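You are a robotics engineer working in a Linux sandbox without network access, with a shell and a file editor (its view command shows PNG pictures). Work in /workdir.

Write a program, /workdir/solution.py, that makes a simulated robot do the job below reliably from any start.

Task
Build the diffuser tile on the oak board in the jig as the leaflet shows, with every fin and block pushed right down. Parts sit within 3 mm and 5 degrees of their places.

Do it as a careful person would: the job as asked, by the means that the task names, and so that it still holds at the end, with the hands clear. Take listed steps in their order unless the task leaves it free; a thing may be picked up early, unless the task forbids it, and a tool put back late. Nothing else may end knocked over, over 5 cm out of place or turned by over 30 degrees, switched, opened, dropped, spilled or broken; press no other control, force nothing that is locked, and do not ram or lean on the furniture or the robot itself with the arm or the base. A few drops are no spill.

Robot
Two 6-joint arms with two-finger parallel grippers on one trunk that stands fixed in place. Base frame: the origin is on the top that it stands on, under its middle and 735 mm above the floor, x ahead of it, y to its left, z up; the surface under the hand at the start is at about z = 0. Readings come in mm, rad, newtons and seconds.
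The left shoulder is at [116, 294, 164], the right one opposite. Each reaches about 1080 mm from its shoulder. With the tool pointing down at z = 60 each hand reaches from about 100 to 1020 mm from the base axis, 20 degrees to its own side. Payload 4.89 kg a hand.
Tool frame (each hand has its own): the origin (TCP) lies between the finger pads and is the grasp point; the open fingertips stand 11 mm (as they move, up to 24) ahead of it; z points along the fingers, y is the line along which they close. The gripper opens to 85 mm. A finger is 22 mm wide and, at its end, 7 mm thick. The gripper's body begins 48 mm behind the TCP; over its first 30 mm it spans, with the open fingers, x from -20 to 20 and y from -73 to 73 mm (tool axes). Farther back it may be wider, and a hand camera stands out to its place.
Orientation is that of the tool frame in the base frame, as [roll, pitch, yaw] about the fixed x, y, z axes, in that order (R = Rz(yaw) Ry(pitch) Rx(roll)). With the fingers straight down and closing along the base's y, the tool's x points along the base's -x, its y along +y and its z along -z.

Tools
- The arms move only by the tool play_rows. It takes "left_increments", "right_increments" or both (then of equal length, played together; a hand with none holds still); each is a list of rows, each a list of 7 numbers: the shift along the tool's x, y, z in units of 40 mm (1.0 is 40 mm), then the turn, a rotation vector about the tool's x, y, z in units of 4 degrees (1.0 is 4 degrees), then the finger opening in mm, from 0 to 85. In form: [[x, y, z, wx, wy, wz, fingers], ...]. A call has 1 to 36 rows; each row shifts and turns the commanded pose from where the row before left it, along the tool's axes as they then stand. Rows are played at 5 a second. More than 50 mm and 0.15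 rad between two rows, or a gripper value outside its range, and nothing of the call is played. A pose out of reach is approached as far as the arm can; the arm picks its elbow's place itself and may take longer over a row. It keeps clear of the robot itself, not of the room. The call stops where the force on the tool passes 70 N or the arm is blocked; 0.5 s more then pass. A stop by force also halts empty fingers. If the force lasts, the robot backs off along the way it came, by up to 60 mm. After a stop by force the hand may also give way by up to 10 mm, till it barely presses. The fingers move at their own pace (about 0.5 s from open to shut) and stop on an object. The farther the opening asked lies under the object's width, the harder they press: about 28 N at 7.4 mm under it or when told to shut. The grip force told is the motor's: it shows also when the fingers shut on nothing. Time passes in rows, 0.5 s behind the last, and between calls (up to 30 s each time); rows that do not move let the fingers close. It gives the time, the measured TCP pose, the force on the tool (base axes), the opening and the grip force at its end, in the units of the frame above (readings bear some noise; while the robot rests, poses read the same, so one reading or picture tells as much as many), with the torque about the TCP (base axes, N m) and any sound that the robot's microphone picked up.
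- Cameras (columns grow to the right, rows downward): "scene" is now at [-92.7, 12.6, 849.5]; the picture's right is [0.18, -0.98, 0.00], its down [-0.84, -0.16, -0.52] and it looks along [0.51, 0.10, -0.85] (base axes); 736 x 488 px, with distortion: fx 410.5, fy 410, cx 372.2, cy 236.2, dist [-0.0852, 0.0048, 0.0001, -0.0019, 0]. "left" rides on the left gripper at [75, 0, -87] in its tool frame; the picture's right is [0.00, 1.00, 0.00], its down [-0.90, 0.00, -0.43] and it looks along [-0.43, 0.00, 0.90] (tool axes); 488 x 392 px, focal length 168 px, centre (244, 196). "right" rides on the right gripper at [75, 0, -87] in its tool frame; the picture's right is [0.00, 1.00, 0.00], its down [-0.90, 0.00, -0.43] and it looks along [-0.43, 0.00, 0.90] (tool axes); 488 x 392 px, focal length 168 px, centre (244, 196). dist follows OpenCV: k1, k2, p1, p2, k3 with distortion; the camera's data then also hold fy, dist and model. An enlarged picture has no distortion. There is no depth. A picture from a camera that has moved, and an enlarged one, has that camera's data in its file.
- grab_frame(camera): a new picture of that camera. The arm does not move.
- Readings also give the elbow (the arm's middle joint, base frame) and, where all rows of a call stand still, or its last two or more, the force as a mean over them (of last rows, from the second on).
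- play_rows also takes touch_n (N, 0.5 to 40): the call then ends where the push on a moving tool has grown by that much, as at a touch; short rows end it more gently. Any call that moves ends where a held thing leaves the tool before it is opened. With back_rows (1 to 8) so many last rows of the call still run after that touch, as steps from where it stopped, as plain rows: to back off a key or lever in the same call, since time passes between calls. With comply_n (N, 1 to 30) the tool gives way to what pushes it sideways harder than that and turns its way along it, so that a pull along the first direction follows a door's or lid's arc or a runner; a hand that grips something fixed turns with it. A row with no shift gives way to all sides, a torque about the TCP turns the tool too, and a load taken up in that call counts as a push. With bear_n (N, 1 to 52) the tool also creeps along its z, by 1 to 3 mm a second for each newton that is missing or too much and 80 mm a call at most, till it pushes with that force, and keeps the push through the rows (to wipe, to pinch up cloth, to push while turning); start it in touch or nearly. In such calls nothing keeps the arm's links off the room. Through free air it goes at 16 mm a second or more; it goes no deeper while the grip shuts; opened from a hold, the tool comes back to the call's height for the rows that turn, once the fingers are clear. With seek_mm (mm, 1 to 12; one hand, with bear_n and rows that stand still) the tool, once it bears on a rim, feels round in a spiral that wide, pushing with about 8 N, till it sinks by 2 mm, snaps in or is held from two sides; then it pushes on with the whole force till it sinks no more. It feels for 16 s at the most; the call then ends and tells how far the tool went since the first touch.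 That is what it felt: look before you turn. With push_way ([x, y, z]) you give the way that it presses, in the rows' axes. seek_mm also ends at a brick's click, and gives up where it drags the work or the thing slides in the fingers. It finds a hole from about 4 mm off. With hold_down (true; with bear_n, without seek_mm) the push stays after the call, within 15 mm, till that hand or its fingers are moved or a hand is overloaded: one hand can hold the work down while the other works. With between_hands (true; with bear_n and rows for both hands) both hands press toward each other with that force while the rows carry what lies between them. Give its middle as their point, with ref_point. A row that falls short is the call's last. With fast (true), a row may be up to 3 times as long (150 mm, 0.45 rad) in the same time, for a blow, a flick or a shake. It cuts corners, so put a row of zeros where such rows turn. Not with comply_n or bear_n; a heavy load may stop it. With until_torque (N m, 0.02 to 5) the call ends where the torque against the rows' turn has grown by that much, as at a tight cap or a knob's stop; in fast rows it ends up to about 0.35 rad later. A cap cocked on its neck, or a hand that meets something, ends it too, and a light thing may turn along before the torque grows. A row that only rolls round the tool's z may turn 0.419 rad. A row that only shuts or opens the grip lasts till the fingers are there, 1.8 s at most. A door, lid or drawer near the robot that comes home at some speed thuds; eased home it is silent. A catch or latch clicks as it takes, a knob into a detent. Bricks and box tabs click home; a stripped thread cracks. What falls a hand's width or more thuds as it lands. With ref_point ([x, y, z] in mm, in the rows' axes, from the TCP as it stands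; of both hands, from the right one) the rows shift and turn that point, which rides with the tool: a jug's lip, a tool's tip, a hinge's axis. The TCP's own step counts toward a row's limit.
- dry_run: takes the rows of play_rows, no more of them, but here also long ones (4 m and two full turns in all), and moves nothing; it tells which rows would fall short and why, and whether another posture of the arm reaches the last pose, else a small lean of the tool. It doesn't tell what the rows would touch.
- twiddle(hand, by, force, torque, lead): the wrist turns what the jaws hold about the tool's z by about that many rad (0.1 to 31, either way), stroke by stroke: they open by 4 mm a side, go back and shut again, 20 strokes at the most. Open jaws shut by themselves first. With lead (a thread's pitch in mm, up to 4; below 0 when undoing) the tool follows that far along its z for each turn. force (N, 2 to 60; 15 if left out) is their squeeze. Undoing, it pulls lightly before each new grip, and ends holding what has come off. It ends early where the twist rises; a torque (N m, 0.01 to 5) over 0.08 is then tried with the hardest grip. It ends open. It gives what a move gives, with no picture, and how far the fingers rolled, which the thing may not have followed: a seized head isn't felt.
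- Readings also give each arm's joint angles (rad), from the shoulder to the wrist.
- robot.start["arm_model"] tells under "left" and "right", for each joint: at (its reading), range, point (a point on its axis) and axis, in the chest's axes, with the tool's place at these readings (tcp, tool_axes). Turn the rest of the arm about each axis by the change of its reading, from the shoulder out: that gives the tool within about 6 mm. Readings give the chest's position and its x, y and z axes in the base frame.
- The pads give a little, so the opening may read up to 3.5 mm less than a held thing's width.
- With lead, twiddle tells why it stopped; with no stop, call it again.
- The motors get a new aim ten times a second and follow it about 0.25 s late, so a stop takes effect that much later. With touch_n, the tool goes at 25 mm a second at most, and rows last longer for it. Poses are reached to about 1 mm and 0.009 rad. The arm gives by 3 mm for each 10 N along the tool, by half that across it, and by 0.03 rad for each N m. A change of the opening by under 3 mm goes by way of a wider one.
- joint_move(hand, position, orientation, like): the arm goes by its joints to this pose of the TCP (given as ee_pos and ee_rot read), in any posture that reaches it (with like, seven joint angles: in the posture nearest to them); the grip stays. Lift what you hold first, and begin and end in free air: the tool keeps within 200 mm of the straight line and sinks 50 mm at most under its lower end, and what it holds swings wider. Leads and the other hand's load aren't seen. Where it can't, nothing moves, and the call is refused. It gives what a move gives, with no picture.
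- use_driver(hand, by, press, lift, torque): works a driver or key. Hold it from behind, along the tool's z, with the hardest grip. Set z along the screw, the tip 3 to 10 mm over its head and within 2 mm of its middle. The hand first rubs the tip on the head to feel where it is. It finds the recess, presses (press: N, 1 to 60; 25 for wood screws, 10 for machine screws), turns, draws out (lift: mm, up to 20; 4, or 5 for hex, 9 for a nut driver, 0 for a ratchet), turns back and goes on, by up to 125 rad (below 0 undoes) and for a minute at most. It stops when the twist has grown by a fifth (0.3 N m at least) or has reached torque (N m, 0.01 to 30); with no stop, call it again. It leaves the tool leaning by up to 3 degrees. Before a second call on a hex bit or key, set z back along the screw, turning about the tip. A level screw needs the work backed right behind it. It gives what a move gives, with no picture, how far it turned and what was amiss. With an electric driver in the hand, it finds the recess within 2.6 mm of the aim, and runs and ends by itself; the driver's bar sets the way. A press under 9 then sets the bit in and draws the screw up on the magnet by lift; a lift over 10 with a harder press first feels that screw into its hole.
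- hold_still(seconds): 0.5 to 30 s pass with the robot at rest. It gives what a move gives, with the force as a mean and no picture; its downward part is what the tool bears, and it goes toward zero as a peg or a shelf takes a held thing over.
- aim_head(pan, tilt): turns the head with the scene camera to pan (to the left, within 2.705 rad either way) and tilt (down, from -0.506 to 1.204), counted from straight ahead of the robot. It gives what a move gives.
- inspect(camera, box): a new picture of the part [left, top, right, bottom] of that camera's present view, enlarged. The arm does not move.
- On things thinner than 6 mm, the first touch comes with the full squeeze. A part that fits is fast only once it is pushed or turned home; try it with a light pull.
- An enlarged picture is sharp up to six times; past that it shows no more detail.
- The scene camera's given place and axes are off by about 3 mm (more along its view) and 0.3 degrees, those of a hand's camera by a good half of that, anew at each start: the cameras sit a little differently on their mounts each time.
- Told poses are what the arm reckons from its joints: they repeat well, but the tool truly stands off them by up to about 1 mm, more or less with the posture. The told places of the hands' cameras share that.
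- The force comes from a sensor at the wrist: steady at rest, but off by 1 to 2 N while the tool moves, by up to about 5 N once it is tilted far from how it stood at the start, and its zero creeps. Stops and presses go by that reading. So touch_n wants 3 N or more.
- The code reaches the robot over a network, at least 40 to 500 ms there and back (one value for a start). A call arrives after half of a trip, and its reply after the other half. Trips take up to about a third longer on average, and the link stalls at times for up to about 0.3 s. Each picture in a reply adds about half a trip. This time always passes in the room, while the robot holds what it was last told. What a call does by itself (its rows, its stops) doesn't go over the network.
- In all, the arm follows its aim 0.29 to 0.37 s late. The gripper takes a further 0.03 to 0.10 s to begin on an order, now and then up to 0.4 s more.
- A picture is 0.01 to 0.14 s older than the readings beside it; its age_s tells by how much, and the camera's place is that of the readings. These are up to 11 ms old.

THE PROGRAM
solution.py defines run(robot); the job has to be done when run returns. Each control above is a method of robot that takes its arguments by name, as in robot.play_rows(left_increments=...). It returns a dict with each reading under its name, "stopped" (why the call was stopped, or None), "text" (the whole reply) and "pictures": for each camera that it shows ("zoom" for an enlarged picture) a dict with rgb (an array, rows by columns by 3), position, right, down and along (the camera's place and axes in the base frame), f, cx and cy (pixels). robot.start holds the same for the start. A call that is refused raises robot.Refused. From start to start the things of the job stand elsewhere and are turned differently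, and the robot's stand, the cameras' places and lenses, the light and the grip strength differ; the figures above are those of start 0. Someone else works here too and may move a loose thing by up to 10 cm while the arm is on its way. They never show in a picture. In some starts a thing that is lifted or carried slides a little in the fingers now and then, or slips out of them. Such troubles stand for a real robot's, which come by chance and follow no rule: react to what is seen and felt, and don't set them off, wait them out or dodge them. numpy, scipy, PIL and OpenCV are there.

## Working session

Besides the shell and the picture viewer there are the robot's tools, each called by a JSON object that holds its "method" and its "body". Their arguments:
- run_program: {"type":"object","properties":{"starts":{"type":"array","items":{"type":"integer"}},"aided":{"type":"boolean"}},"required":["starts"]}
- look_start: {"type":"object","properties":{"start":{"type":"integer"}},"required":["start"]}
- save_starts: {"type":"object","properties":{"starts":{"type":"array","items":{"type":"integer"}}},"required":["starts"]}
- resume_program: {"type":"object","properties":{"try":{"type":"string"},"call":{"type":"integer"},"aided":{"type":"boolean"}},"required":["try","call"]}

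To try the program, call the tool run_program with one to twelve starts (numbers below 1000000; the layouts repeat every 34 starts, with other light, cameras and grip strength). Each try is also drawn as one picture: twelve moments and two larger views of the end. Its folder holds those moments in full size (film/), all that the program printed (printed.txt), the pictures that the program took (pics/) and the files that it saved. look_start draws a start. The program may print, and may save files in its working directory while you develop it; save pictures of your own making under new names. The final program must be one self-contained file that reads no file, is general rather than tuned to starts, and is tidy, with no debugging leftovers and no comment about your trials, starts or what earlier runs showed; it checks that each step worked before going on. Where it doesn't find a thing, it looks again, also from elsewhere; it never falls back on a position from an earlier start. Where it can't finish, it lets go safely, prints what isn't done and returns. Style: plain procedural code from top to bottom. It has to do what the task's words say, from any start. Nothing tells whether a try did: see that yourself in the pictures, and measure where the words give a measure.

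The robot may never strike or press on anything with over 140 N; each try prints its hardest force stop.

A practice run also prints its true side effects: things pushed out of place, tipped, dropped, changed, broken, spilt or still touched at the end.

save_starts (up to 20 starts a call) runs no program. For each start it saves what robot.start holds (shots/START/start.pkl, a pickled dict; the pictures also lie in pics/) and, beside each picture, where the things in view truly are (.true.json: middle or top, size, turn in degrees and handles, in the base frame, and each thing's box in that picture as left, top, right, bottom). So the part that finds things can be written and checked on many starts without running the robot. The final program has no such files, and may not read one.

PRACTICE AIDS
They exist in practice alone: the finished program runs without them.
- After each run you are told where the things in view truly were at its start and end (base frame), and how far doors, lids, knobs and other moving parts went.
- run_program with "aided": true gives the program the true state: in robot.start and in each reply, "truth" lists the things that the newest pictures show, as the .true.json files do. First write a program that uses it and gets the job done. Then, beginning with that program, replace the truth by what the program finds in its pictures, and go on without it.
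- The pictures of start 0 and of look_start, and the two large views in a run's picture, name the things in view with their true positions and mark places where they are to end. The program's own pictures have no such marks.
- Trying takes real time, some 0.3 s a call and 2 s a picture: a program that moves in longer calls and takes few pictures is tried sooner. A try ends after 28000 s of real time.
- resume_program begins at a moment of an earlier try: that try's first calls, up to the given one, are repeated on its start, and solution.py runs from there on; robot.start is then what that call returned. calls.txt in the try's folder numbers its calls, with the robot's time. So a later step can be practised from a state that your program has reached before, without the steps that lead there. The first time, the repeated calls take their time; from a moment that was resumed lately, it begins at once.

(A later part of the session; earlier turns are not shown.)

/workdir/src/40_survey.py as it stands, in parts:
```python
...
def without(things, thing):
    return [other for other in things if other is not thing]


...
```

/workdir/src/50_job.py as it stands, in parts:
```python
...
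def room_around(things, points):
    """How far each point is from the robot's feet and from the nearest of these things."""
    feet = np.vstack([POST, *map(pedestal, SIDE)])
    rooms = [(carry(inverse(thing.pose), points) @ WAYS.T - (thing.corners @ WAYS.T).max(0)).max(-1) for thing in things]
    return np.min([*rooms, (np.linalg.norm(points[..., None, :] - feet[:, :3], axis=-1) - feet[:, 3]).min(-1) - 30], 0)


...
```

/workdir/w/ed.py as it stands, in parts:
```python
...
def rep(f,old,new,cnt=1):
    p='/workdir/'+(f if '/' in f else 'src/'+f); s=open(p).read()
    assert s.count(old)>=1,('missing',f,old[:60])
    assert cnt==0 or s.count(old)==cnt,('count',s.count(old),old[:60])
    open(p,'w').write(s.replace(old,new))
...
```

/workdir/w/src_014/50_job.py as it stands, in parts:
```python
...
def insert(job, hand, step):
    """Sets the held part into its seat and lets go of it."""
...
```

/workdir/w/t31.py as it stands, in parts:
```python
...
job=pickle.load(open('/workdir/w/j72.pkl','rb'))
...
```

```bash
cd /workdir && sed -n 1,290p src/50_job.py
```

```text
# ---------------------------------------------------------------- choosing a grasp
# A stance is the box that a part fills when one of its faces is down: its pose, its size, and the part's pose in it.

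HOVER = 80
UPRIGHT, ON_ITS_SIDE = [(0, 0, 0)], [(np.pi / 2, 0, 0), (-np.pi / 2, 0, 0), (0, np.pi / 2, 0)]
PITCHES = np.radians([0, 15, -15, 30, -30, 45, -45, 53, -53, 60, -60, 67, -67])
SKEWS = np.radians([0, 8, -8, 16, -16, 24, -24])


def stands_well(part):
    return part.pose[2, 2] > 0.999 and part.pose[2, 3] < RACK_FLOOR + 1 and part.misses < 2


def on_board(job, part):
    length, width, height = SIZE[part.kind]
    points = grid(np.linspace(-length / 2, length / 2, 9), (-width / 2, width / 2), (0, height))
    return np.abs(carry(inverse(job.board) @ part.pose, points)[:, :2]).max(1).min() < 100


def lies_flat(part):
    return part.kind in FINS and abs(part.pose[2, 1]) > 0.9999 and middle_of(part)[2] < 4


def stances(part, tips):
    size = np.array(SIZE[part.kind])
    alike = [turn(0, 0, k * np.pi) for k in range(2)]
    if part.kind in BLOCKS:
        alike = [flip @ turn(0, 0, k * np.pi / 2) for flip in (np.eye(4), shift(0, 0, size[2]) @ turn(np.pi, 0, 0)) for k in range(4)]
    for tip, same in itertools.product(tips, alike):
        extent = np.abs(turn(*tip)[:3, :3] @ size).round()
        lie = shift(0, 0, extent[2] / 2) @ turn(*tip) @ shift(0, 0, -size[2] / 2)
        if extent[2] < 100:
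            yield part.pose @ same @ inverse(lie), extent, lie


def grip_on(size, pitch=0, offset=0):
    """The tool's pose in the frame of a box that it holds by the top, closing along the box's y."""
    _, width, height = size
    depth = 2 - 10 * abs(pitch) if height < 10 else 20 if width < 10 else 15
    return shift(offset, 0, height - depth) @ turn(0, pitch, 0) @ DOWN @ shift(0, 0, -fingertip(width))


def backed(tool, by):
    """The pose moved as nearly upward as it can be without moving along the line on which the fingers close."""
    way = np.array([0, 0, 1]) - tool[2, 1] * tool[:3, 1]
    return shift(*by * way / np.linalg.norm(way)) @ tool


def grasp_plans(job, hand, part, tips=UPRIGHT, varied=False):
    """The ways in which a hand can take a part, each with what it costs; varied ones may be slanting or off its middle."""
    plans, now = [], posture_of(hand, job.aim[hand])
    pitches, skews, offsets = [0], [0], [0]
    if varied and part.kind in FINS:
        pitches, offsets = PITCHES[:5], np.array([0, 1, -1]) * (56 if tips is UPRIGHT else PITCH)
    elif varied and tips is UPRIGHT:
        pitches, skews = PITCHES, SKEWS
    for (frame, size, lie), pitch, skew, offset in itertools.product(stances(part, tips), pitches, skews, offsets):
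        grip = grip_on(size, pitch, offset)
        tool = shift(*frame[:3, 3]) @ turn(0, 0, skew) @ shift(*-frame[:3, 3]) @ frame @ grip
        if tool[2, 2] < -0.3 and abs(tool[2, 1]) < 0.82:
            cost = (60 * max(abs(pitch), np.arccos(min(-tool[2, 2], 1))) + 200 * abs(skew)
                    + 60 * (bool(offset) != (size[2] < 10)) + 250 * abs(pitch) * (part.kind in FINS))
            plans.append(Record(hand=hand, part=part, size=size, grip=grip, pose=inverse(grip) @ lie, tool=tool, cost=cost,
                                spares=(30, 22) if any(skews) else (22, 14 if size[1] < 10 else 10),
                                to_pass=lies_flat(part) and offset and not pitch))
    for _, group in itertools.groupby(sorted(plans, key=lambda plan: plan.size[1]), key=lambda plan: plan.size[1]):
        group = list(group)
        postures = np.array([[posture_of(hand, backed(plan.tool, rise)) for rise in (0, HOVER / 2, HOVER)] for plan in group])
        openings = np.minimum(group[0].size[1] + np.array(group[0].spares), 85)
        gaps = [clearance(job, hand, postures.reshape(-1, 6), opening, skip=part).reshape(-1, 3) for opening in openings]
        for plan, ends, wide, narrow in zip(group, postures, *gaps):
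            plan.opening, gap = (openings[0], wide) if wide.min() > 3 else (openings[1], narrow)
            plan.gap, plan.headroom = gap.min(), gap[2]
            plan.failures = sum(1 + (tool[:3, 0] @ plan.tool[:3, 0] > 0.9) for failed, tool in job.failures
                                if failed == hand and np.abs(tool - plan.tool).max() < 8)
            plan.cost += (0.1 * distance(plan.tool, job.aim[hand]) + 6 * abs(ends[0, 5] - now[5]) + 15 * (wide.min() <= 3)
                          - 3 * min(plan.gap, 8) - min(plan.headroom, 25) + 60 * plan.failures)
    least = (1, 0, 0, 0, -1, -2, -2)[part.stuck]
    return sorted((plan for plan in plans if plan.gap > least and plan.headroom > 1 and plan.failures < 3), key=lambda plan: plan.cost)


def onward_plans(job, part, pose):
    """The grasps with which the work would go on if a part rested in this pose."""
    before, part.pose = part.pose, pose
    if pose[2, 2] > 0.9:
        plans = [plan for hand in job.builders for plan in grasp_plans(job, hand, part)]
    else:
        plans = [plan for hand in SIDE for plan in grasp_plans(job, hand, part, ON_ITS_SIDE if part.kind in FINS else UPRIGHT, True)]
    part.pose = before
    return plans


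def room_around(things, points):
    """How far each point is from the robot's feet and from the nearest of these things."""
    feet = np.vstack([POST, *map(pedestal, SIDE)])
    rooms = [(carry(inverse(thing.pose), points) @ WAYS.T - (thing.corners @ WAYS.T).max(0)).max(-1) for thing in things]
    return np.min([*rooms, (np.linalg.norm(points[..., None, :] - feet[:, :3], axis=-1) - feet[:, 3]).min(-1) - 30], 0)


def resting_place(job, hold):
    """The tool's pose that puts a held part on a free spot from which the work can go on; or None."""
    hand, part = hold.hand, hold.part
    places = carry(job.board, grid(np.arange(-480, 481, 30), np.arange(-330, 121, 30), [0]))
    places = places[(shades_at(job.views, places[:, None] + ring(70, 70, 0, 3)) == TABLE).any(0).all(1)]
    places = places[np.min([np.linalg.norm((places - shoulder(side))[:, :2], axis=1) for side in SIDE], 0) > 280]
    room = room_around(without(job.fixtures + job.parts, part), places + (0, 0, 10)).clip(max=80 if part.kind in BLOCKS else 110)
    cost = np.linalg.norm(places - (0.7 * job.board + 0.3 * part.pose)[:3, 3], axis=1) - 10 * room
    for k in [k for k in np.argsort(cost) if room[k] > 40]:
        tools = [spot(*places[k, :2], 0, yaw_of(job.aim[hand]) + np.pi + turned * np.pi / 6) @ hold.grip
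                 for turned in sorted(range(-5, 7), key=abs)]
        low, near, high = (clearance(job, hand, np.array([posture_of(hand, raised(tool, rise)) for tool in tools]),
                                     hold.size[1] + 16, hold if rise else None, part) for rise in (0, 15, HOVER))
        for tool in itertools.compress(tools, (low > 2) & (near > 11) & (high > 20)):
            if any(plan.headroom > 25 and (plan.to_pass or plan.size[2] > 10) for plan in onward_plans(job, part, tool @ hold.pose)):
                return tool
    return None


def choose_grasp(job, parts):
    """A straight grasp by a building hand if there is one, else any that can bring a part to a better place."""
    plans = [plan for part in filter(stands_well, parts) for hand in job.builders for plan in grasp_plans(job, hand, part)]
    if plans:
        return Record(**vars(min(plans, key=lambda plan: plan.cost)), rest=None)
    for tips in (UPRIGHT, ON_ITS_SIDE):
        plans = [plan for part in parts for hand in SIDE for plan in grasp_plans(job, hand, part, tips, True)]
        for plan in sorted(plans, key=lambda plan: plan.cost)[:8]:
            plan.rest = resting_place(job, plan)
            if plan.rest is not None:
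                return plan
    return None


# ---------------------------------------------------------------- handling parts

def look_closely(job, plan):
    """Looks at a standing part from above it, and brings its place and those of the blocks around it up to date."""
    hand, part, count = plan.hand, plan.part, len(job.parts)
    job.opening[hand] = max(plan.opening, 40)
    go(job, hand, backed(plan.tool, HOVER), [plan.tool])
    _, below, ahead = carry(inverse(job.aim[hand] @ MOUNT), part.pose[:3, 3])
    view = look(job, hand, np.add(CLOSE_WINDOW, np.array([0, 1, 0, 1]) * (50 if below > 0.1 * ahead else 0)).tolist())
    hide_leaflets(job, [view])
    if part.kind in FINS:
        pose = find_fin(view, part.kind, plan.tool @ plan.pose)
        part.pose, seen = (part.pose, []) if pose is None else (pose, [part])
    else:
        seen = find_blocks(job, [view], part.pose, (132, 132), (1.5, 4))
        seen = [other for other in seen if other.kind == part.kind and distance(other.pose, part.pose) < 25]
        for other in seen:
            other.pose = fit_block(view, other.kind, other.pose)
    for other in seen:
        other.seen_from = job.aim[hand]
    if not seen and len(without(job.parts, part)) < count:
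        part.lost, part.misses = True, part.misses + 1
        job.parts = without(job.parts, part) + [part]
    else:
        job.failures.pop()


def just_seen(job, plan):
    """Whether the hand stands over the part, and has not moved since it saw it."""
    step = inverse(job.aim[plan.hand]) @ backed(plan.tool, HOVER)
    return plan.part.seen_from is job.aim[plan.hand] and np.abs(step[:3, 3]).max() < 25 and step[0, 0] > 0.85


def grasp(job, plan):
    """Goes down over a part, shuts the fingers on it and lifts it."""
    hand, part, tool = plan.hand, plan.part, plan.tool
    part.seen_from, part.lost = None, not stands_well(part)
    job.opening[hand] = plan.opening
    settle(job, hand, backed(tool, HOVER - 12))
    if plan.size[2] < 10:
        growth = fingertip(plan.size[1]) - fingertip(plan.opening) + 0.5
        straight(job, hand, backed(tool, 12), 5, touch_n=8)
        straight(job, hand, backed(tool, -growth - (6 if lies_flat(part) else 3)), 1.5, touch_n=4)
        tool = backed(job.aim[hand], growth)
        straight(job, hand, tool)
    elif straight(job, hand, tool, 5, touch_n=8):
        raise Setback("the fingers met something on the way down")
    elif np.abs(tool_pose(job.reading, hand) - tool)[:3, 3].max() > 3:
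        raise Setback(f"the arm does not get down to the {part.kind} part")
    set_fingers(job, hand, max(plan.size[1] - 12, 0))
    if abs(job.reading[hand + "_width"] - plan.size[1] + 0.75) > 3:
        part.lost = True
        raise Setback(f"the fingers did not close on the {part.kind} part")
    job.failures.pop()
    part.pose, plan.pose = plan.tool @ plan.pose, inverse(tool) @ plan.tool @ plan.pose
    job.load[hand], plan.tool, part.presses, part.stuck = plan, tool, 0, 0
    play(job, hand, [backed(tool, rise) for rise in (4, 12, 24, 40, 60, HOVER)])


def let_go(job, hand, spare):
    load, job.load[hand] = job.load[hand], None
    load.part.pose = job.aim[hand] @ load.pose
    set_fingers(job, hand, min(load.size[1] + spare, 85))


def set_down(job, hand, rest):
    """Lowers what the hand holds till it touches, and lets go of it."""
    load = job.load[hand]
    go(job, hand, raised(rest, HOVER), [rest])
    straight(job, hand, raised(rest, 20), 5, touch_n=5)
    if job.aim[hand][2, 3] < rest[2, 3] + 21:
        straight(job, hand, raised(rest, -10), 3, touch_n=5)
    landed = raised(job.aim[hand], rest[2, 3] - job.aim[hand][2, 3]) @ load.pose
    early = job.aim[hand][2, 3] > rest[2, 3] + 14
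    let_go(job, hand, 16)
    load.part.pose, load.part.misses = landed, 0
    load.part.pose = levelled(load.part)
    load.part.lost = early or not stands_well(load.part)
    straight(job, hand, raised(rest, HOVER), 20)


def hand_over(job, giver):
    """Passes a fin that is held across its width to the other hand, which takes it by its top and stands it on the table."""
    taker, load = OTHER[giver], job.load[giver]
    size, options = np.array(SIZE[load.part.kind]), []
    taken = Record(hand=taker, part=load.part, size=size, grip=grip_on(size), pose=inverse(grip_on(size)))
    taken.tool = resting_place(job, taken)
    if taken.tool is None:
        raise Setback("there is no room to stand the fin")
    for x, yaw, facing, half_turns in grid((520, 440, 600), (0, 0.25, -0.25, 0.5, -0.5), (0, 1), (0, 1)):
        fin = spot(x, 0, 340, yaw) @ turn(SIDE[giver] * np.pi / 4, 0, 0) @ turn(0, 0, facing * np.pi)
        giving, taking = fin @ inverse(load.pose), fin @ turn(0, 0, half_turns * np.pi) @ taken.grip
        if giving[2, 2] < 0:
            gap = min(room_for(job, hand, [tool, tool @ shift(0, 0, -100)], 62, skip=load.part)
                      for hand, tool in ((giver, giving), (taker, taking)))
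            options.append((abs(posture_of(taker, taking)[5]) + abs(yaw) - min(gap, 35), giving, taking))
    _, giving, taking = min(options, key=lambda option: option[0])
    go(job, giver, giving)
    load.part.pose, job.opening[taker] = giving @ load.pose, 28
    travel(job, taker, taking @ shift(0, 0, -100))
    if not straight(job, taker, taking, 5, touch_n=8):
        set_fingers(job, taker, 0)
    if abs(job.reading[taker + "_width"] - size[1]) > 3:
        set_fingers(job, taker, 28)
        straight(job, taker, taking @ shift(0, 0, -100))
        raise Setback("the other hand did not get hold of the fin")
    let_go(job, giver, 22)
    job.load[taker] = taken
    straight(job, giver, giving @ shift(0, 0, -100))
    set_down(job, taker, taken.tool)


def drag_plans(job, part):
    """Ways to slide a part toward more room with the fingertips on its top, the best first; a fin on edge only goes lengthwise."""
    frame, size, _ = max(stances(part, UPRIGHT + ON_ITS_SIDE), key=lambda stance: stance[0][2, 2])
    rim = carry(frame, np.vstack([ring(*size[:2], z, 7) for z in (1, size[2])]))
    things = [thing for thing in without(job.fixtures + job.parts, part) if room_around([thing], rim).min() > -5]
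    moves = []
    for angle, length in grid((0, np.pi), [50]) if size[1] < 10 else grid(np.arange(16) * np.pi / 8, (45, 90)):
        move = length * turn(0, 0, yaw_of(frame) + angle)[:3, 0]
        rooms = room_around(things, rim + np.linspace(0, move, 7)[:, None])
        if rooms.min() > min(rooms[0].min(), 0) - 4:
            moves.append((rooms[-1].clip(max=30).mean() + 30 * bool(onward_plans(job, part, shift(*move) @ part.pose)), move))
    moves.sort(key=lambda option: -option[0])
    contacts = ((60, 0), (60, 40), (60, -40), (14, 60), (14, -60)) if size[0] > 100 else ((14, 0),)
    hands = sorted(SIDE, key=lambda hand: distance(job.aim[hand], frame))
    for (_, move), (opening, offset), hand, facing in itertools.product(moves, contacts, hands, (1, -1)):
        top = spot(*carry(frame, np.array([offset, 0, size[2]])), yaw_of(frame) + facing * np.pi / 2)
        tool = top @ DOWN @ shift(0, 0, -fingertip(opening))
        path = [shift(*share * move) @ raised(tool, rise) for share in (0, 0.5, 1) for rise in (4, HOVER)]
        if room_for(job, hand, path, opening, skip=part) > 1:
            yield Record(hand=hand, part=part, opening=opening, tool=tool, move=move)


def make_room(job, part):
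    """Slides a part that the fingers cannot get round, or else a part that hems it in."""
    nearest = sorted(job.parts, key=lambda other: np.linalg.norm(middle_of(other) - middle_of(part)))[:2]
    plan = next((plan for other in nearest if distance(other.pose, part.pose) < 90 for plan in drag_plans(job, other)), None)
    if plan:
        job.opening[plan.hand] = plan.opening
        go(job, plan.hand, raised(plan.tool, HOVER), [plan.tool])
        if straight(job, plan.hand, raised(plan.tool, -8), 4, touch_n=4):
            plan.part.pose = shift(*plan.move) @ plan.part.pose
            straight(job, plan.hand, shift(*plan.move) @ job.aim[plan.hand], 4, bear_n=7)
        straight(job, plan.hand, raised(job.aim[plan.hand], HOVER), 15)


def free_hands(job):
    """After a setback: lifts both hands, and puts what one still holds on the table or back where it came from."""
    for hand in SIDE:
        if not job.load[hand] and job.opening[hand] < job.reading[hand + "_width"] - 2:
            set_fingers(job, hand, min(job.reading[hand + "_width"] + 14, 85))
        if job.aim[hand][2, 3] < 149:
            straight(job, hand, raised(job.aim[hand], 150 - job.aim[hand][2, 3]), 15)
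    for load in filter(None, list(job.load.values())):
        rest = resting_place(job, load)
        set_down(job, load.hand, load.tool if rest is None else rest)
        load.part.lost = True
```

```bash
cd /workdir && sed -n 290,560p src/50_job.py
```

```text
        load.part.lost = True


# ---------------------------------------------------------------- building

def push(job, hand, goal, force):
    """Goes down to a pose, and on after each touch for as long as that gains ground; gives what is left to go."""
    for _ in range(5):
        before = job.aim[hand][2, 3]
        if not straight(job, hand, raised(job.aim[hand], goal[2, 3] - before), 3, touch_n=force):
            break
        if before - job.aim[hand][2, 3] < 0.6:
            break
    return tool_pose(job.reading, hand)[2, 3] - goal[2, 3]


def press(job, hand, top, force):
    """Shuts the fingers and presses with their tips on a point; gives how far above it they came to rest."""
    point = spot(*top[:3, 3], yaw_of(job.aim[hand]) + np.pi) @ DOWN @ shift(0, 0, -fingertip(0))
    above = raised(point, job.aim[hand][2, 3] - point[2, 3])
    job.opening[hand] = 0
    play(job, hand, [between(job.aim[hand], above, k / 4) for k in range(1, 5)])
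    return push(job, hand, raised(point, -7), force) - 7


def rub(job, hand, along):
    """Slides the pressing fingertips to and fro, so that a fin whose end rides on the end of its groove drops in."""
    offsets = np.interp(np.arange(1, 31), (0, 3, 8, 15, 25, 30), (0, 4, -4, 7, -7, 0))
    play(job, hand, [shift(*offset * along) @ job.aim[hand] for offset in offsets], bear_n=8)


def jiggle(job, hand, proud):
    """Takes hold of the walnut fin under the fingertips, eases it off the birch fin that it rides on, and tries further along."""
    home = raised(job.aim[hand], -20 - proud)
    job.opening[hand] = 24
    straight(job, hand, raised(job.aim[hand], 8), 3)
    if not straight(job, hand, raised(home, proud), 5, touch_n=8):
        set_fingers(job, hand, 0)
        for offset in (2.5, -2.5, 4.5, -4.5):
            aside = home @ shift(offset, 0, 0)
            play(job, hand, [raised(job.aim[hand], 2), raised(job.aim[hand], 4), raised(aside, proud + 4)])
            proud = push(job, hand, raised(aside, -2), 12) - 2
            if proud < 5:
                break
        set_fingers(job, hand, 24)
    straight(job, hand, raised(job.aim[hand], 34), 10)


def seat_tools(job, hand, step, part=None):
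    """The poses of the tool that holds the step's part in its seat, the handiest first; those without room are left out."""
    options = []
    for half_turns in (0, 1):
        tool = job.boards.get(hand, job.board) @ step.seat @ turn(0, 0, half_turns * np.pi) @ grip_on(SIZE[step.kind])
        low = raised(tool, max(LATTICE_TOP + 24 - tool[2, 3], 0) + 12)
        gap = room_for(job, hand, [low, raised(low, HOVER)], 0, skip=part)
        swing = abs(posture_of(hand, low)[5] - posture_of(hand, job.aim[hand])[5])
        if gap > 2:
            options.append((4 * swing - 2 * min(gap, 12), tool))
    return [tool for _, tool in sorted(options, key=lambda option: option[0])]


def go_over_seat(job, hand, step, part):
    """Takes the hand to a height over the seat at which its part clears the tile; gives the tool's pose in the seat."""
    tools = seat_tools(job, hand, step, part)
    if not tools:
        raise Setback("the seat is out of reach")
    go(job, hand, raised(tools[0], 100 - step.seat[2, 3]), [raised(tools[0], 60 - step.seat[2, 3])])
    return tools[0]


def insert_fin(job, hand, step):
    """Sets the held fin into its seat, feeling for the way in if it stands on the rim, and lets go of it."""
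    home = go_over_seat(job, hand, step, job.load[hand].part)
    rim, entered, standing = (GROOVE_DEPTH, 3.5, 16) if step.kind == "birch" else (LATTICE_TOP - BOARD_TOP, 28, 28)
    settle(job, hand, raised(home, rim + 16))
    above = push(job, hand, raised(home, -2), 12) - 2
    if above > entered:
        play(job, hand, [job.aim[hand]] * 3, bear_n=12, seek_mm=4)
        above = job.aim[hand][2, 3] - home[2, 3]
    if above > standing:
        raise Setback(f"the {step.name} does not go in")
    let_go(job, hand, 18)


def insert_block(job, hand, step):
    """Sets the held block into its cell as deep as the fingers may go, and lets go of it unless it has caught on the rim."""
    home = go_over_seat(job, hand, step, job.load[hand].part)
    rim, tips = LATTICE_TOP - BOARD_TOP, home[2, 3] - fingertip(SIZE[step.kind][1]) - job.boards[hand][2, 3]
    end = max(LATTICE_TOP + 1.5 - tips, -2)
    settle(job, hand, raised(home, rim + 16))
    unloaded = job.reading[hand + "_ft_force"][2]
    left = push(job, hand, raised(home, end), 12)
    caught = left > 10 if end < 0 else left > 2.5 or job.reading[hand + "_ft_force"][2] > unloaded + 3.5
    if left + end > rim - 3:
        play(job, hand, [job.aim[hand]] * 3, bear_n=12, seek_mm=4)
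        caught = job.aim[hand][2, 3] - home[2, 3] > max(end + 2.5, 8)
    if caught:
        raise Setback(f"the {step.name} caught on the rim")
    let_go(job, hand, 10)


def press_firmly(job, hand, kind, top):
    """Presses ever harder on a part, and works a fin loose that rides on something; gives how far it still stands proud."""
    for force in (12, 25, 38):
        proud = press(job, hand, top, force)
        if kind == "birch" and 1.2 < proud < 8:
            rub(job, hand, top[:3, 0])
            proud = press(job, hand, top, force)
        if kind == "walnut" and 5 < proud < 24:
            jiggle(job, hand, proud)
            proud = press(job, hand, top, force)
        if not 1.2 < proud < 20:
            break
    return proud


def press_home(job, hand, step, part):
    """Presses the part right down with the fingertips, and checks by their height that it is."""
    top = job.boards[hand] @ step.seat @ shift(0, 0, SIZE[step.kind][2])
    part.lost, part.presses = True, part.presses + 1
    straight(job, hand, raised(job.aim[hand], max(top[2, 3] + 34 - job.aim[hand][2, 3], 26)), 15)
    # A short block that sits askew would roll onto its side if it were pressed, so it is first felt for.
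    proud = press(job, hand, top, 5) if step.kind == "yellow" and part.presses == 1 else 0
    if proud < 6:
        proud = press_firmly(job, hand, step.kind, top)
    straight(job, hand, raised(job.aim[hand], 130 - job.aim[hand][2, 3]))
    if abs(proud) > 1.8:
        raise Setback(f"the {step.name} is not right down")


def in_seat(job, part, step):
    """Whether a part that fell or was let go may stand in the step's seat, and wants pressing rather than taking out."""
    seated = new_part(step.kind, job.board @ step.seat)
    x, y, z = middle_of(part) - middle_of(seated)
    axes = np.abs(inverse(seated.pose) @ part.pose)
    if part.kind != step.kind or np.hypot(x, y) > 7 or axes[2, 2] < 0.97 or (part.kind in FINS and axes[0, 0] < 0.99):
        return False
    return part.presses == 0 if part.lost else z < 17 and (part.presses < 2 or part.kind == "walnut")


def carry_out(job, step, plan):
    """Takes a part to its seat or to a better place; one that stands is first looked at. Gives the part once it is seated."""
    hand, part = plan.hand, plan.part
    job.failures.append((hand, plan.tool))  # counts against this grasp until it has worked
    if not stands_well(part):
        job.opening[hand] = plan.opening
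        go(job, hand, backed(plan.tool, HOVER), [plan.tool])
    elif not just_seen(job, plan):
        return look_closely(job, plan)
    for other in itertools.filterfalse(stands_well, job.parts):
        other.lost = other.lost or distance(other.pose, part.pose) < 130
    grasp(job, plan)
    if plan.rest is None:
        (insert_fin if step.kind in FINS else insert_block)(job, hand, step)
        press_home(job, hand, step, part)
        return part
    return hand_over(job, hand) if plan.to_pass else set_down(job, hand, plan.rest)


def work_toward(job, step):
    """Does the next thing that the step needs; gives the part once it is right down in its seat."""
    for part in job.parts:
        if in_seat(job, part, step):
            part.pose, job.opening[job.builders[0]] = job.board @ step.seat, 0
            go_over_seat(job, job.builders[0], step, part)
            press_home(job, job.builders[0], step, part)
            return part
    for part in job.parts:
        if part.lost:
            return locate(job, part)
    fallen = [part for part in job.parts if not stands_well(part)]
    in_the_way = [part for part in fallen if part.stuck < 6 and on_board(job, part)]
    wanted = sorted((part for part in job.parts if part.kind == step.kind), key=stands_well)
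    plan = choose_grasp(job, fallen) or (None if in_the_way else choose_grasp(job, wanted))
    if plan:
        return carry_out(job, step, plan)
    for part in in_the_way + wanted:
        if part.stuck < 6:
            part.stuck, part.lost = part.stuck + 1, True
            return make_room(job, part) if part.stuck > 1 else None
    return look_for(job, step.kind)


def do_step(job, step):
    job.builders = [hand for hand in job.boards if seat_tools(job, hand, step)] or list(job.boards)
    setbacks, tidy = 0, True
    for _ in range(120):
        try:
            if not tidy:
                free_hands(job)
            tidy, part = True, work_toward(job, step)
        except Setback as setback:
            print(f"{step.name}: {setback}")
            setbacks, tidy, part = setbacks + 1, False, None
        if part:
            job.parts = without(job.parts, part)
            job.fixtures.append(new_part(step.kind, job.board @ step.seat))
            return
        if job.searches > 30:
            raise Setback(f"no {step.kind} part is found that a hand can take")
        if setbacks > 18:
            break
    raise Setback(f"gave up on the {step.name}")


def build_steps():
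    steps = [Record(kind="birch", name=f"birch fin {k + 1}", seat=shift(0, -y, BOARD_TOP - GROOVE_DEPTH)) for k, y in enumerate(LANES)]
    steps += [Record(kind="walnut", name=f"walnut fin {k + 1}", seat=spot(x, 0, BOARD_TOP, np.pi / 2)) for k, x in enumerate(LANES)]
    for (row, kinds), y in zip(ROWS.items(), (PITCH, 0, -PITCH)):
        steps += [Record(kind=kind, name=f"{kind} block of the {row} row",
                         seat=spot((kinds.index(kind) - 1) * PITCH, y, BOARD_TOP, np.pi / 2)) for kind in BLOCKS]
    return steps


def choose_builders(job, steps):
    """The hand that gets to most of the work, and the other one too if there is a fin or a seat that only it gets to."""
    seats = {hand: np.array([bool(seat_tools(job, hand, step)) for step in steps]) for hand in SIDE}
    parts = {hand: np.array([bool(grasp_plans(job, hand, part)) for part in job.parts]) for hand in SIDE}
    fins = np.array([part.kind in FINS for part in job.parts])
    first = max(SIDE, key=lambda hand: 10 * seats[hand].sum() + parts[hand] @ (1 + 2 * fins)
                - np.linalg.norm(job.board[:3, 3] - shoulder(hand)) / 1000)
    second = OTHER[first]
    return [second, first] if (seats[second] > seats[first]).any() or (parts[second] > parts[first])[fins].any() else [first]


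def finish(job):
    """Leaves both hands empty and clear of the work."""
    for _ in range(3):
        try:
            free_hands(job)
            for hand in SIDE:
                straight(job, hand, raised(job.aim[hand], max(200 - job.aim[hand][2, 3], 0)))
            return
        except Setback as setback:
            print(f"While clearing the hands: {setback}")


def run(robot):
    job = Record(robot=robot, reading=robot.start, aim={hand: tool_pose(robot.start, hand) for hand in SIDE},
                 opening=dict.fromkeys(SIDE, 85), load=dict.fromkeys(SIDE), mount=dict.fromkeys(SIDE, MOUNT),
                 tints={hand: [] for hand in SIDE}, leaflets=[], fixtures=[], parts=[], failures=[], searches=0,
                 boards={}, room_behind=TABLE_BEHIND)
    steps = build_steps()
    try:
        survey(job)
        for hand in choose_builders(job, steps):
            if not any(calibrate(job, hand, height) for height in (140, 170, 125)):
                raise Setback("the grooves were not made out")
        while steps:
            do_step(job, steps[0])
            steps.pop(0)
        print("The tile is built.")
    except (Setback, robot.Refused) as setback:
        print(f"Stopped: {setback}. Not done: {', '.join(step.name for step in steps)}.")
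    finish(job)
```

```bash
cd /workdir && ls runs/038_start6019 && cat w/v1.py && cat w/fitstate.py && cat w/t50.py && cat w/dev.py
```

```text
calls.txt
film
film.png
log.txt
pics
pics.pkl
printed.txt
solution.py
states.pkl
from off import *
import sys
P=load_run(sys.argv[1])
idx=eval(sys.argv[2])
for k in idx: print(k,P[k]['hand'],np.array(P[k]['r'][P[k]['hand']+'_ee_pos']),np.degrees(P[k]['r'][P[k]['hand']+'_ee_rot']))
sheet([(k,P[k]['rgb'][:,:,::-1]) for k in idx],'/workdir/w/o.png',int(sys.argv[3]),int(sys.argv[4]))
# fitstate.py RUN lastpic : state of the job at that fit, with the fit applied -> w/st.pkl
exec(open('/workdir/w/off.py').read())
import zlib
S,F=pickle.load(open(f'/workdir/runs/{sys.argv[1]}/states.pkl','rb'))
if sys.argv[2][0]=='#':
    f=[f for f in F if f['pics'][-1]==int(sys.argv[2][1:])][0]
    job=pickle.loads(f['state']); p=job.parts[f['index']]; p.pose,p.lost=f['pose'],False; p.pose=levelled(p)
else: job=pickle.loads(S[int(sys.argv[2])])
job.views=pickle.loads(zlib.decompress(S['views']))
pickle.dump(job,open('/workdir/w/st.pkl','wb'))
exec(open('/workdir/w/off.py').read())
import subprocess
for run,pic in eval(sys.argv[1]):
    subprocess.run(['python','/workdir/w/fitstate.py',run,pic])
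    job=pickle.load(open('/workdir/w/st.pkl','rb'))
    for part in job.parts:
        if not stands_well(part):
            t=time.time(); plans=list(itertools.islice(drag_plans(job,part),6))
            print(run,part.kind,middle_of(part),np.degrees(yaw_of(part.pose)),time.time()-t)
            for h,o,tool,m in plans: print('  ',h,o,tool[:3,3],round(np.degrees(yaw_of(tool))),m)


# ======== development logger ========
import pickle, traceback, time, re
np.set_printoptions(precision=1, suppress=True, linewidth=200)
LOG, PICS, LIMIT, INJECT = [], [], 1200, 0.33
def log(job, *a):
    LOG.append(f"[{job.robot.n:3d} {job.reading['time']:6.1f}] " + ' '.join(str(x) for x in a))
class Spy:
    def __init__(s, robot): s.robot = robot; s.start = robot.start; s.Refused = robot.Refused; s.n = 0; s.truth = None; s.pic = None; s.drop = None; s.dice = np.random.default_rng(int(abs(robot.start['left_ee_pos'][0] * 1000 + robot.start['pictures'].get('scene', {'f': 1})['f'] * 100)))
    def __getattr__(s, name):
        def call(**kw):
            s.n += 1
            if s.n > LIMIT: raise RuntimeError('dev call limit')
            if s.drop and name == 'play_rows':
                key, size, phase, share = s.drop; rows = kw.get(key)
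                if rows and rows[0][6] > size: s.drop = None
                elif rows and (phase == 'lift' or (phase == 'travel' and len(rows) > 6 and 'touch_n' not in kw) or (phase == 'down' and len(rows) <= 3 and rows[0][2] > 0.2) or 'touch_n' in kw):
                    k = int(share * len(rows) * (0.3 if 'touch_n' in kw else 1)); s.drop = None; s.n += 1
                    r = s.robot.play_rows(**{**kw, key: rows[:k] + [rows[k][:6] + [size + 12]] + [[0] * 6 + [size + 12]]})
                    r = dict(s.robot.play_rows(**{key: [[0] * 6 + [rows[0][6]]] * 3}), stopped='injected drop'); s.truth = r.get('truth', s.truth)
                    LOG.append(f"[{s.n:3d} {r['time']:6.1f}] INJECT {phase} {share:.2f} at {r[key[:-10] + 'ee_pos']} w {r[key[:-10] + 'width']}")
                    return r
            r = getattr(s.robot, name)(**kw); s.truth = r.get('truth', s.truth)
            if r.get('pictures'): s.pic = list(r['pictures'].values())[-1]
            return r
        return call
def xyy(T): return f"({T[0,3]:.1f},{T[1,3]:.1f},{T[2,3]:.1f},{np.degrees(yaw_of(T)):.1f})"
def true_of(job, kind, p):
    c = [t for t in job.robot.truth or [] if kind in t['name']]
    return min(c, key=lambda t: np.linalg.norm(np.array(t['centre']) - p)) if c else None
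def held_truth(job, hand):
    load = job.load[hand]
    if not load: return ''
    T = tool_pose(job.reading, hand); k = load.part.kind
    c = carry(T @ load.pose, np.array([0, 0, SIZE[k][2] / 2])); t = true_of(job, k, c)
    return '' if not t else f"true-held {(np.array(t['centre']) - c) @ T[:3,:3]} tilt {t.get('tilt')} z{t['foot_top_z']}"
def wrap(name, after):
    f = globals()[name]
    def g(job, *a, **kw):
        try: r = f(job, *a, **kw)
        except Setback as e:
            if 'slipped' in str(e): STATES[job.robot.n] = snapshot(job)
            if not hasattr(e, 'told'): e.told = 1; log(job, 'SETBACK in', name, e, [ (h, xyy(job.aim[h]), job.reading[h + '_width']) for h in SIDE if job.aim[h][2,3] < 500])
            raise
        m = after(job, r, *a, **kw)
        if m: log(job, name, m)
        return r
    globals()[name] = g
def _look(job, r, hand, window=None):
    PICS.append(dict(job.robot.pic, rgb=cv2.imencode('.jpg', r.rgb[:, :, ::-1], [1, 96])[1], hand=hand, n=job.robot.n, window=window, mount=job.mount[hand], truth=job.robot.truth, tint=np.median(job.tints[hand] or [np.ones(3)], 0),
        load=job.load[hand] and (job.load[hand].part.kind, job.load[hand].pose), r={k: v for k, v in job.reading.items() if k not in ('pictures', 'text', 'truth', 'arm_model')}))
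def parts_report(job, parts):
    o = []
    for p in parts:
        c = carry(p.pose, np.array([0, 0, SIZE[p.kind][2] / 2])); t = true_of(job, p.kind, c); q = 180 if p.kind in FINS else 90
        o.append(p.kind[0] + xyy(p.pose) + (f" err{c - t['centre']} {(np.degrees(yaw_of(p.pose)) - t['yaw'] + q / 2) % q - q / 2:.0f}" if t else ''))
    return ' | '.join(o)
import zlib, copy
STATES, FITS = {}, []
def snapshot(job):
    j = Record(**{k: v for k, v in vars(job).items() if k not in ('robot', 'views', 'reading')})
    return pickle.dumps(j)
def _grasp(job, r, plan):
    STATES[job.robot.n] = snapshot(job)
    return f"{plan.hand[0]} {plan.part.kind} {plan.size} {xyy(plan.tool)} tilt {np.degrees(np.arccos(min(1,-plan.tool[2,2]))):.0f} open {plan.opening} gap {plan.gap:.0f} w {job.reading[plan.hand + '_width']} {'RELAY' if plan.rest is not None else ''}"
def _survey(job, r):
    STATES['views'] = zlib.compress(pickle.dumps([Record(**{k: v for k, v in vars(w).items() if k != 'rgb'}) for w in job.views]))
    return f"board {xyy(job.board)} leaf {[xyy(l) for l in job.leaflets]} " + ' '.join(p.kind[0] + xyy(p.pose) for p in job.parts[::4][:2] + job.parts[8:])
def _fit(job, r, views, part):
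    c = carry(r[0], np.array([0, 0, SIZE[part.kind][2] / 2])); t = true_of(job, part.kind, c)
    FITS.append(dict(state=snapshot(job), index=[k for k, p in enumerate(job.parts) if p is part][0], pics=list(range(len(PICS) - len(views), len(PICS))), pose=r[0], score=r[1], truth=job.robot.truth))
    return f"#{len(PICS)-1} {part.kind} score {r[1]:.2f} mid {c} yaw {np.degrees(yaw_of(r[0])):.0f} tilt {np.degrees(np.arccos(r[0][2,2])):.0f} TRUE {t and (t['centre'], t['yaw'], t['tilt'])}"
wrap('look', _look)
wrap('play', lambda job, r, hand, tools, **kw: (f"{hand[0]} {xyy(job.aim[hand])} {'touch' if r else ''} {held_truth(job, hand)}" + (' SEEK ' + ' / '.join(l[:150] for l in job.reading['text'].split(chr(10)) if not re.match('(left|right)(_| joints)|chest|time', l)) if 'seek_mm' in kw else '') if job.load[hand] and (job.robot.truth or 'seek_mm' in kw) else None))
def _fingers(job, r, hand, opening):
    s = job.robot; w = job.reading[hand + '_width']
    if INJECT and opening < w - 3 and not job.load[OTHER[hand]] and s.dice.random() < INJECT * (1 if len(job.fixtures) != getattr(s, 'last', 0) else 0.1):
        s.last = len(job.fixtures); s.drop = (hand + '_increments', float(w), s.dice.choice(['lift', 'travel', 'down', 'push'], p=[.25, .45, .2, .1]), s.dice.random())
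wrap('set_fingers', _fingers)
wrap('rub', lambda job, r, hand, along: f"{xyy(job.aim[hand])}")
wrap('jiggle', lambda job, r, hand, proud: f'{proud:.1f} {xyy(job.aim[hand])}')
PERTURB = 0
def _perturb(job, r, plan):
    s = job.robot
    for p in job.parts:
        if p.seen_from is job.aim[plan.hand] and getattr(s, 'shifted', 0) != len(job.fixtures) and s.dice.random() < PERTURB:
            d = s.dice.choice([-1, 1]) * s.dice.uniform(1.5, 4); p.pose = shift(*d * job.aim[plan.hand][:3, 0] * (1, 1, 0)) @ p.pose; s.shifted = len(job.fixtures)
            return f"PERTURB {d:.1f}"
wrap('look_closely', _perturb)
wrap('survey', _survey)
wrap('calibrate', lambda job, r, hand, height: f"{hand} {r} board {xyy(job.boards.get(hand, job.board))} mount {job.mount[hand][:3,3]}")
wrap('look_closely', lambda job, r, plan: f"#{len(PICS)-1} {plan.hand[0]} " + (parts_report(job, [p for p in job.parts if p.seen_from is job.aim[plan.hand]]) or 'NOT SEEN ' + plan.part.kind + xyy(plan.part.pose) + str(true_of(job, plan.part.kind, plan.part.pose[:3,3]))))
wrap('look_for', lambda job, r, kind: f"#{len(PICS)-1} {kind} " + parts_report(job, [p for p in job.parts if p.kind == kind]) + ' TRUE ' + str([(t['centre'], t['yaw'], t['tilt']) for t in job.robot.truth or [] if kind in t['name']]))
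wrap('grasp', _grasp)
wrap('fit_part', _fit)
wrap('push', lambda job, r, hand, goal, force: f"left {r:.1f} f {np.array(job.reading[hand + '_ft_force'])}" if job.load[hand] else f"tips {r-7:.1f} at {force}")
wrap('press_home', lambda job, r, hand, step, part: f"{step.name} done")
wrap('set_down', lambda job, r, hand, rest: f"{hand[0]} {xyy(rest)}")
wrap('hand_over', lambda job, r, hand: f"from {hand} {held_truth(job, OTHER[hand])}")
wrap('make_room', lambda job, r, part: parts_report(job, [p for p in job.parts if distance(p.pose, part.pose) < 90]))
for _n in ('insert_fin', 'insert_block', 'travel', 'free_hands', 'locate', 'work_toward'): wrap(_n, lambda *a, **k: None)
_run = run
ONLY = FINS
_do_step = do_step
def do_step(job, step):
    if ONLY and step.kind not in ONLY: raise Setback('dev stop')
    return _do_step(job, step)
def run(robot):
    spy = Spy(robot)
    try: _run(spy)
    except Exception: print(traceback.format_exc()[-900:])
    open('log.txt', 'w').write('\n'.join(LOG) + '\n'); pickle.dump(PICS, open('pics.pkl', 'wb')); pickle.dump((STATES, FITS), open('states.pkl', 'wb'))
    print('calls', spy.n, 'pics', len(PICS), LOG[-1][:12] if LOG else '')
```

```bash
cd /workdir && python w/v1.py 038_start6019 "[16,17,18,49,50,51]" 3 480
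```

```text
16 left [837.2  39.2 170.1] [-179.9   -0.1  162.8]
17 left [629.3  33.  170. ] [-179.7   -0.3  -65.3]
18 left [837.4  39.8 169.4] [ 179.6    0.2 -105.5]
49 left [712.   -1.3 169.5] [179.8   0.1 -65.5]
50 left [751.2  66.1 169.6] [-179.9    0.1  -59.3]
51 left [708.5  79.2 169.7] [-179.6    0.  -105.5]
```

View /workdir/w/o.png

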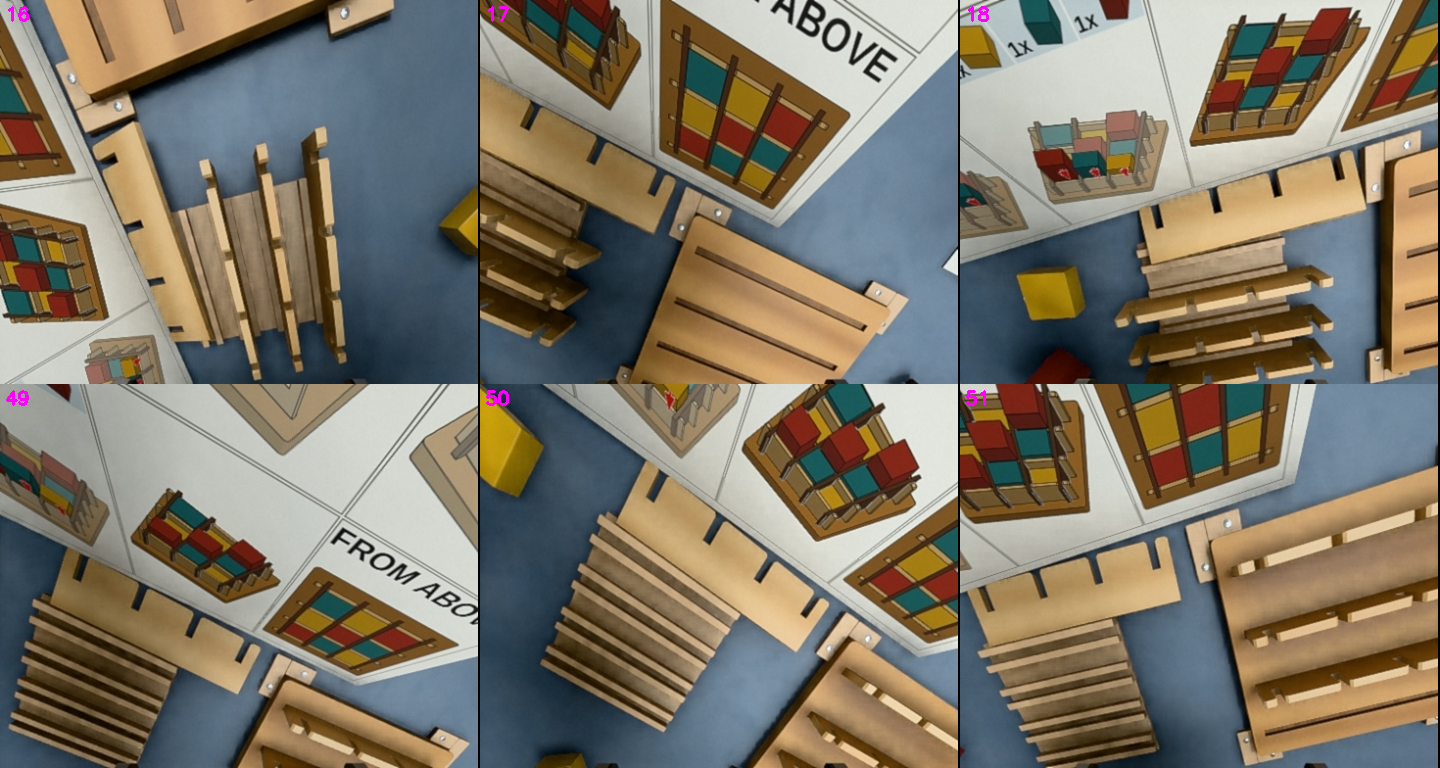

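```bash
cd /workdir && cat w/ed.py w/sn.py w/mk.py && cat > w/e1.py <<'EOF'
import sys; sys.path.insert(0,'/workdir/w')
from ed import *
rep('50_job.py','''    things = [thing for thing in without(job.fixtures + job.parts, part) if room_around([thing], rim).min() > -5]
''','''    # What the part rests on is no obstacle to it: it may slide up onto a rack that it leans against.
    things = [thing for thing in without(job.fixtures + job.parts, part)
              if room_around([thing], rim).min() > (4 if thing.kind == "rack" and 0.7 < frame[2, 2] < 0.98 else -5)]
''')
EOF
python w/e1.py && sed -i 's/for h,o,tool,m in plans: print(.  .,h,o,tool\[:3,3\],round(np.degrees(yaw_of(tool))),m)/for p in plans: print("  ",p.hand,p.opening,p.tool[:3,3],round(np.degrees(yaw_of(p.tool))),p.move)/' w/t50.py && sh w/build.sh dev && python w/t50.py "[('038_start6019','#36'),('038_start6019','#39'),('038_start6019','#51')]"
```

```text
import sys
def rep(f,old,new,cnt=1):
    p='/workdir/'+(f if '/' in f else 'src/'+f); s=open(p).read()
    assert s.count(old)>=1,('missing',f,old[:60])
    assert cnt==0 or s.count(old)==cnt,('count',s.count(old),old[:60])
    open(p,'w').write(s.replace(old,new))
def cut(f,a,b,new):
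    p='/workdir/'+(f if '/' in f else 'src/'+f); s=open(p).read()
    i=s.index(a); j=s.index(b,i+1) if b else len(s)
    open(p,'w').write(s[:i]+new+s[j:])
INJECT=0; PERTURB=0
def _run(robot):
    job=STATE; job.robot=robot; job.reading=robot.start; job.aim={h:tool_pose(job.reading,h) for h in SIDE}
    steps=build_steps()[sum(f.kind in SIZE for f in job.fixtures):]
    try: do_step(job,steps[0])
    except Setback as e: print('FAILED',e)
    print('\n'.join(l[:150] for l in LOG if '] play' not in l and '] push' not in l))
# usage: python w/mk.py snippet.py [state.pkl] : src + dev + snippet (which defines _run(robot)); STATE holds the unpickled state
import sys,glob,base64,zlib
src=''.join(open(f).read() for f in sorted(glob.glob('/workdir/src/*.py')))+open('/workdir/w/dev.py').read()
if len(sys.argv)>2:
    src+="\nimport base64\nSTATE=pickle.loads(zlib.decompress(base64.b64decode('%s')))\n"%base64.b64encode(zlib.compress(open(sys.argv[2],'rb').read(),9)).decode()
src+='\n'+open(sys.argv[1]).read()
open('/workdir/solution.py','w').write(src); print(len(src))
1656 solution.py
038_start6019 birch [782.1 -14.2  15. ] 178.50688898305168 1.8755841255187988
   left 60 [782.  -15.6  36.7] 89 [ 2.3 90.   0. ]
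   left 60 [822.  -16.6  37.4] 89 [ 2.3 90.   0. ]
   left 60 [742.  -14.5  36. ] 89 [ 2.3 90.   0. ]
   left 14 [841.9 -17.1  42.6] 89 [ 2.3 90.   0. ]
   left 14 [722.  -14.   40.4] 89 [ 2.3 90.   0. ]
   left 60 [782.  -15.6  36.7] 89 [32.6 31.   0. ]
038_start6019 birch [818.2 -15.6  13.2] 179.23718696010917 2.068512201309204
   left 60 [818.2 -16.7  35. ] 89 [-33.3  83.6   0. ]
   left 60 [778.2 -16.1  35.2] 89 [-33.3  83.6   0. ]
   left 14 [758.2 -15.9  40.1] 89 [-33.3  83.6   0. ]
   left 60 [818.2 -16.7  35. ] 89 [-62.8  64.5   0. ]
   left 14 [758.2 -15.9  40.1] 89 [-62.8  64.5   0. ]
   left 60 [818.2 -16.7  35. ] 89 [ 0.6 45.   0. ]
038_start6019 birch [789.1 -13.1   6.6] -3.255019356801587 2.606717109680176
   left 14 [729.2 -10.   33.4] 87 [ 5.1 89.9  0. ]
   left 14 [729.2 -10.   33.4] 87 [ 2.6 44.9  0. ]
   left 14 [729.2 -10.   33.4] 87 [-14.8  42.5   0. ]
   left 14 [729.2 -10.   33.4] 87 [-29.7  85.    0. ]
   left 14 [729.2 -10.   33.4] 87 [-30.   33.6   0. ]
```

```bash
cd /workdir && python w/fitstate.py 038_start6019 '#36' && python w/mk.py w/sn.py w/st.pkl && sed -n 146,150p runs/038_start6019/calls.txt | cut -c1-150
```

```text
145039
146 338.2 s play_rows
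147 339.4 s play_rows
148 339.6 s inspect
149 353.8 s play_rows
150 358.9 s play_rows
```

{"method": "resume_program", "body": {"try": "038_start6019", "call": 148, "aided": true}}

```text
start 6019: the program ran to its end; ended at 522 s after 72 calls; force stops 0; side effects: none; picture: runs/039_start6019/film.png
truly, at the start (base frame, mm): birch fin middle [825.0, 111.0, 29.0], turned 176.0 degrees; walnut fin middle [427.0, 114.0, 26.0], turned -103.0 degrees; birch fin middle [823.0, 75.0, 29.0], turned 176.0 degrees; walnut fin middle [392.0, 122.0, 26.0], turned -103.0 degrees; birch fin middle [820.0, 39.0, 29.0], turned 176.0 degrees; walnut fin middle [356.0, 130.0, 26.0], turned -103.0 degrees; birch fin middle [817.0, 3.0, 29.0], turned 176.0 degrees; walnut fin middle [321.0, 138.0, 26.0], turned -103.0 degrees; medium teal block middle [258.0, 53.0, 23.0], turned -179.0 degrees; short yellow block middle [837.0, 240.0, 13.0], turned -143.0 degrees; tall red block middle [142.0, 91.0, 32.0], turned 175.0 degrees; short yellow block middle [959.0, 3.0, 13.0], turned 168.0 degrees; tall red block middle [306.0, -11.0, 32.0], turned 163.0 degrees; medium teal block middle [221.0, -12.0, 23.0], turned -169.0 degrees; tall red block middle [995.0, 84.0, 32.0], turned -151.0 degrees; medium teal block middle [233.0, 114.0, 23.0], turned -165.0 degrees
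truly, at the end (base frame, mm): birch fin middle [581.0, 98.0, 35.0], turned -180.0 degrees; walnut fin middle [427.0, 114.0, 26.0], turned -103.0 degrees; birch fin middle [580.0, 52.0, 35.0], turned -180.0 degrees; walnut fin middle [392.0, 122.0, 26.0], turned -103.0 degrees; birch fin middle [580.0, 4.0, 35.0], turned -180.0 degrees; walnut fin middle [356.0, 130.0, 26.0], turned -103.0 degrees; birch fin middle [580.0, 146.0, 35.0], turned -180.0 degrees; walnut fin middle [321.0, 138.0, 26.0], turned -103.0 degrees; medium teal block middle [258.0, 53.0, 23.0], turned -179.0 degrees; short yellow block middle [837.0, 240.0, 13.0], turned -143.0 degrees; tall red block middle [142.0, 91.0, 32.0], turned 175.0 degrees; short yellow block middle [959.0, 3.0, 13.0], turned 168.0 degrees; tall red block middle [306.0, -11.0, 32.0], turned 163.0 degrees; medium teal block middle [221.0, -12.0, 23.0], turned -169.0 degrees; tall red block middle [995.0, 84.0, 32.0], turned -151.0 degrees; medium teal block middle [233.0, 114.0, 23.0], turned -165.0 degrees
[  4  360.2] make_room b(784.8,96.4,25.2,178.5) err[-0.6  5.7 -4. ] 2
[ 13  372.3] fit_part #2 birch score 0.61 mid [784.5  70.9  20.2] yaw -3 tilt 89 TRUE ([785.0, 70.0, 19.0], 177.0, 90)
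[ 20  393.9] grasp l birch [167.  46.   6.] (737.5,73.2,39.5,-2.6) tilt 1 open 68.0 gap 16 w 46.0 RELAY
[ 26  407.6] set_down l (537.3,264.9,25.5,25.4)
[ 32  419.3] fit_part #5 birch score 0.90 mid [579.9 285.4   3.5] yaw -154 tilt 90 TRUE ([580.0, 284.0, 3.0], -154.0, 90)
[ 39  442.3] grasp l birch [167.  46.   6.] (537.7,265.0,22.7,-154.1) tilt 0 open 68.0 gap 8 w 46.0 RELAY
[ 53  482.3] set_down r (429.7,314.8,49.9,-159.1)
[ 53  482.3] hand_over from left 
[ 57  492.5] look_closely #6 l b(429.6,315.0,0.0,21.1) err[-0.4  0.   0. ] 0
[ 61  502.2] grasp l birch [167.   6.  46.] (429.6,315.0,49.9,-158.9) tilt 0 open 28.0 gap 25 w 6.0 
[ 72  521.7] press_home birch fin 4 done
calls 72 pics 7 [ 72  521.7]
```

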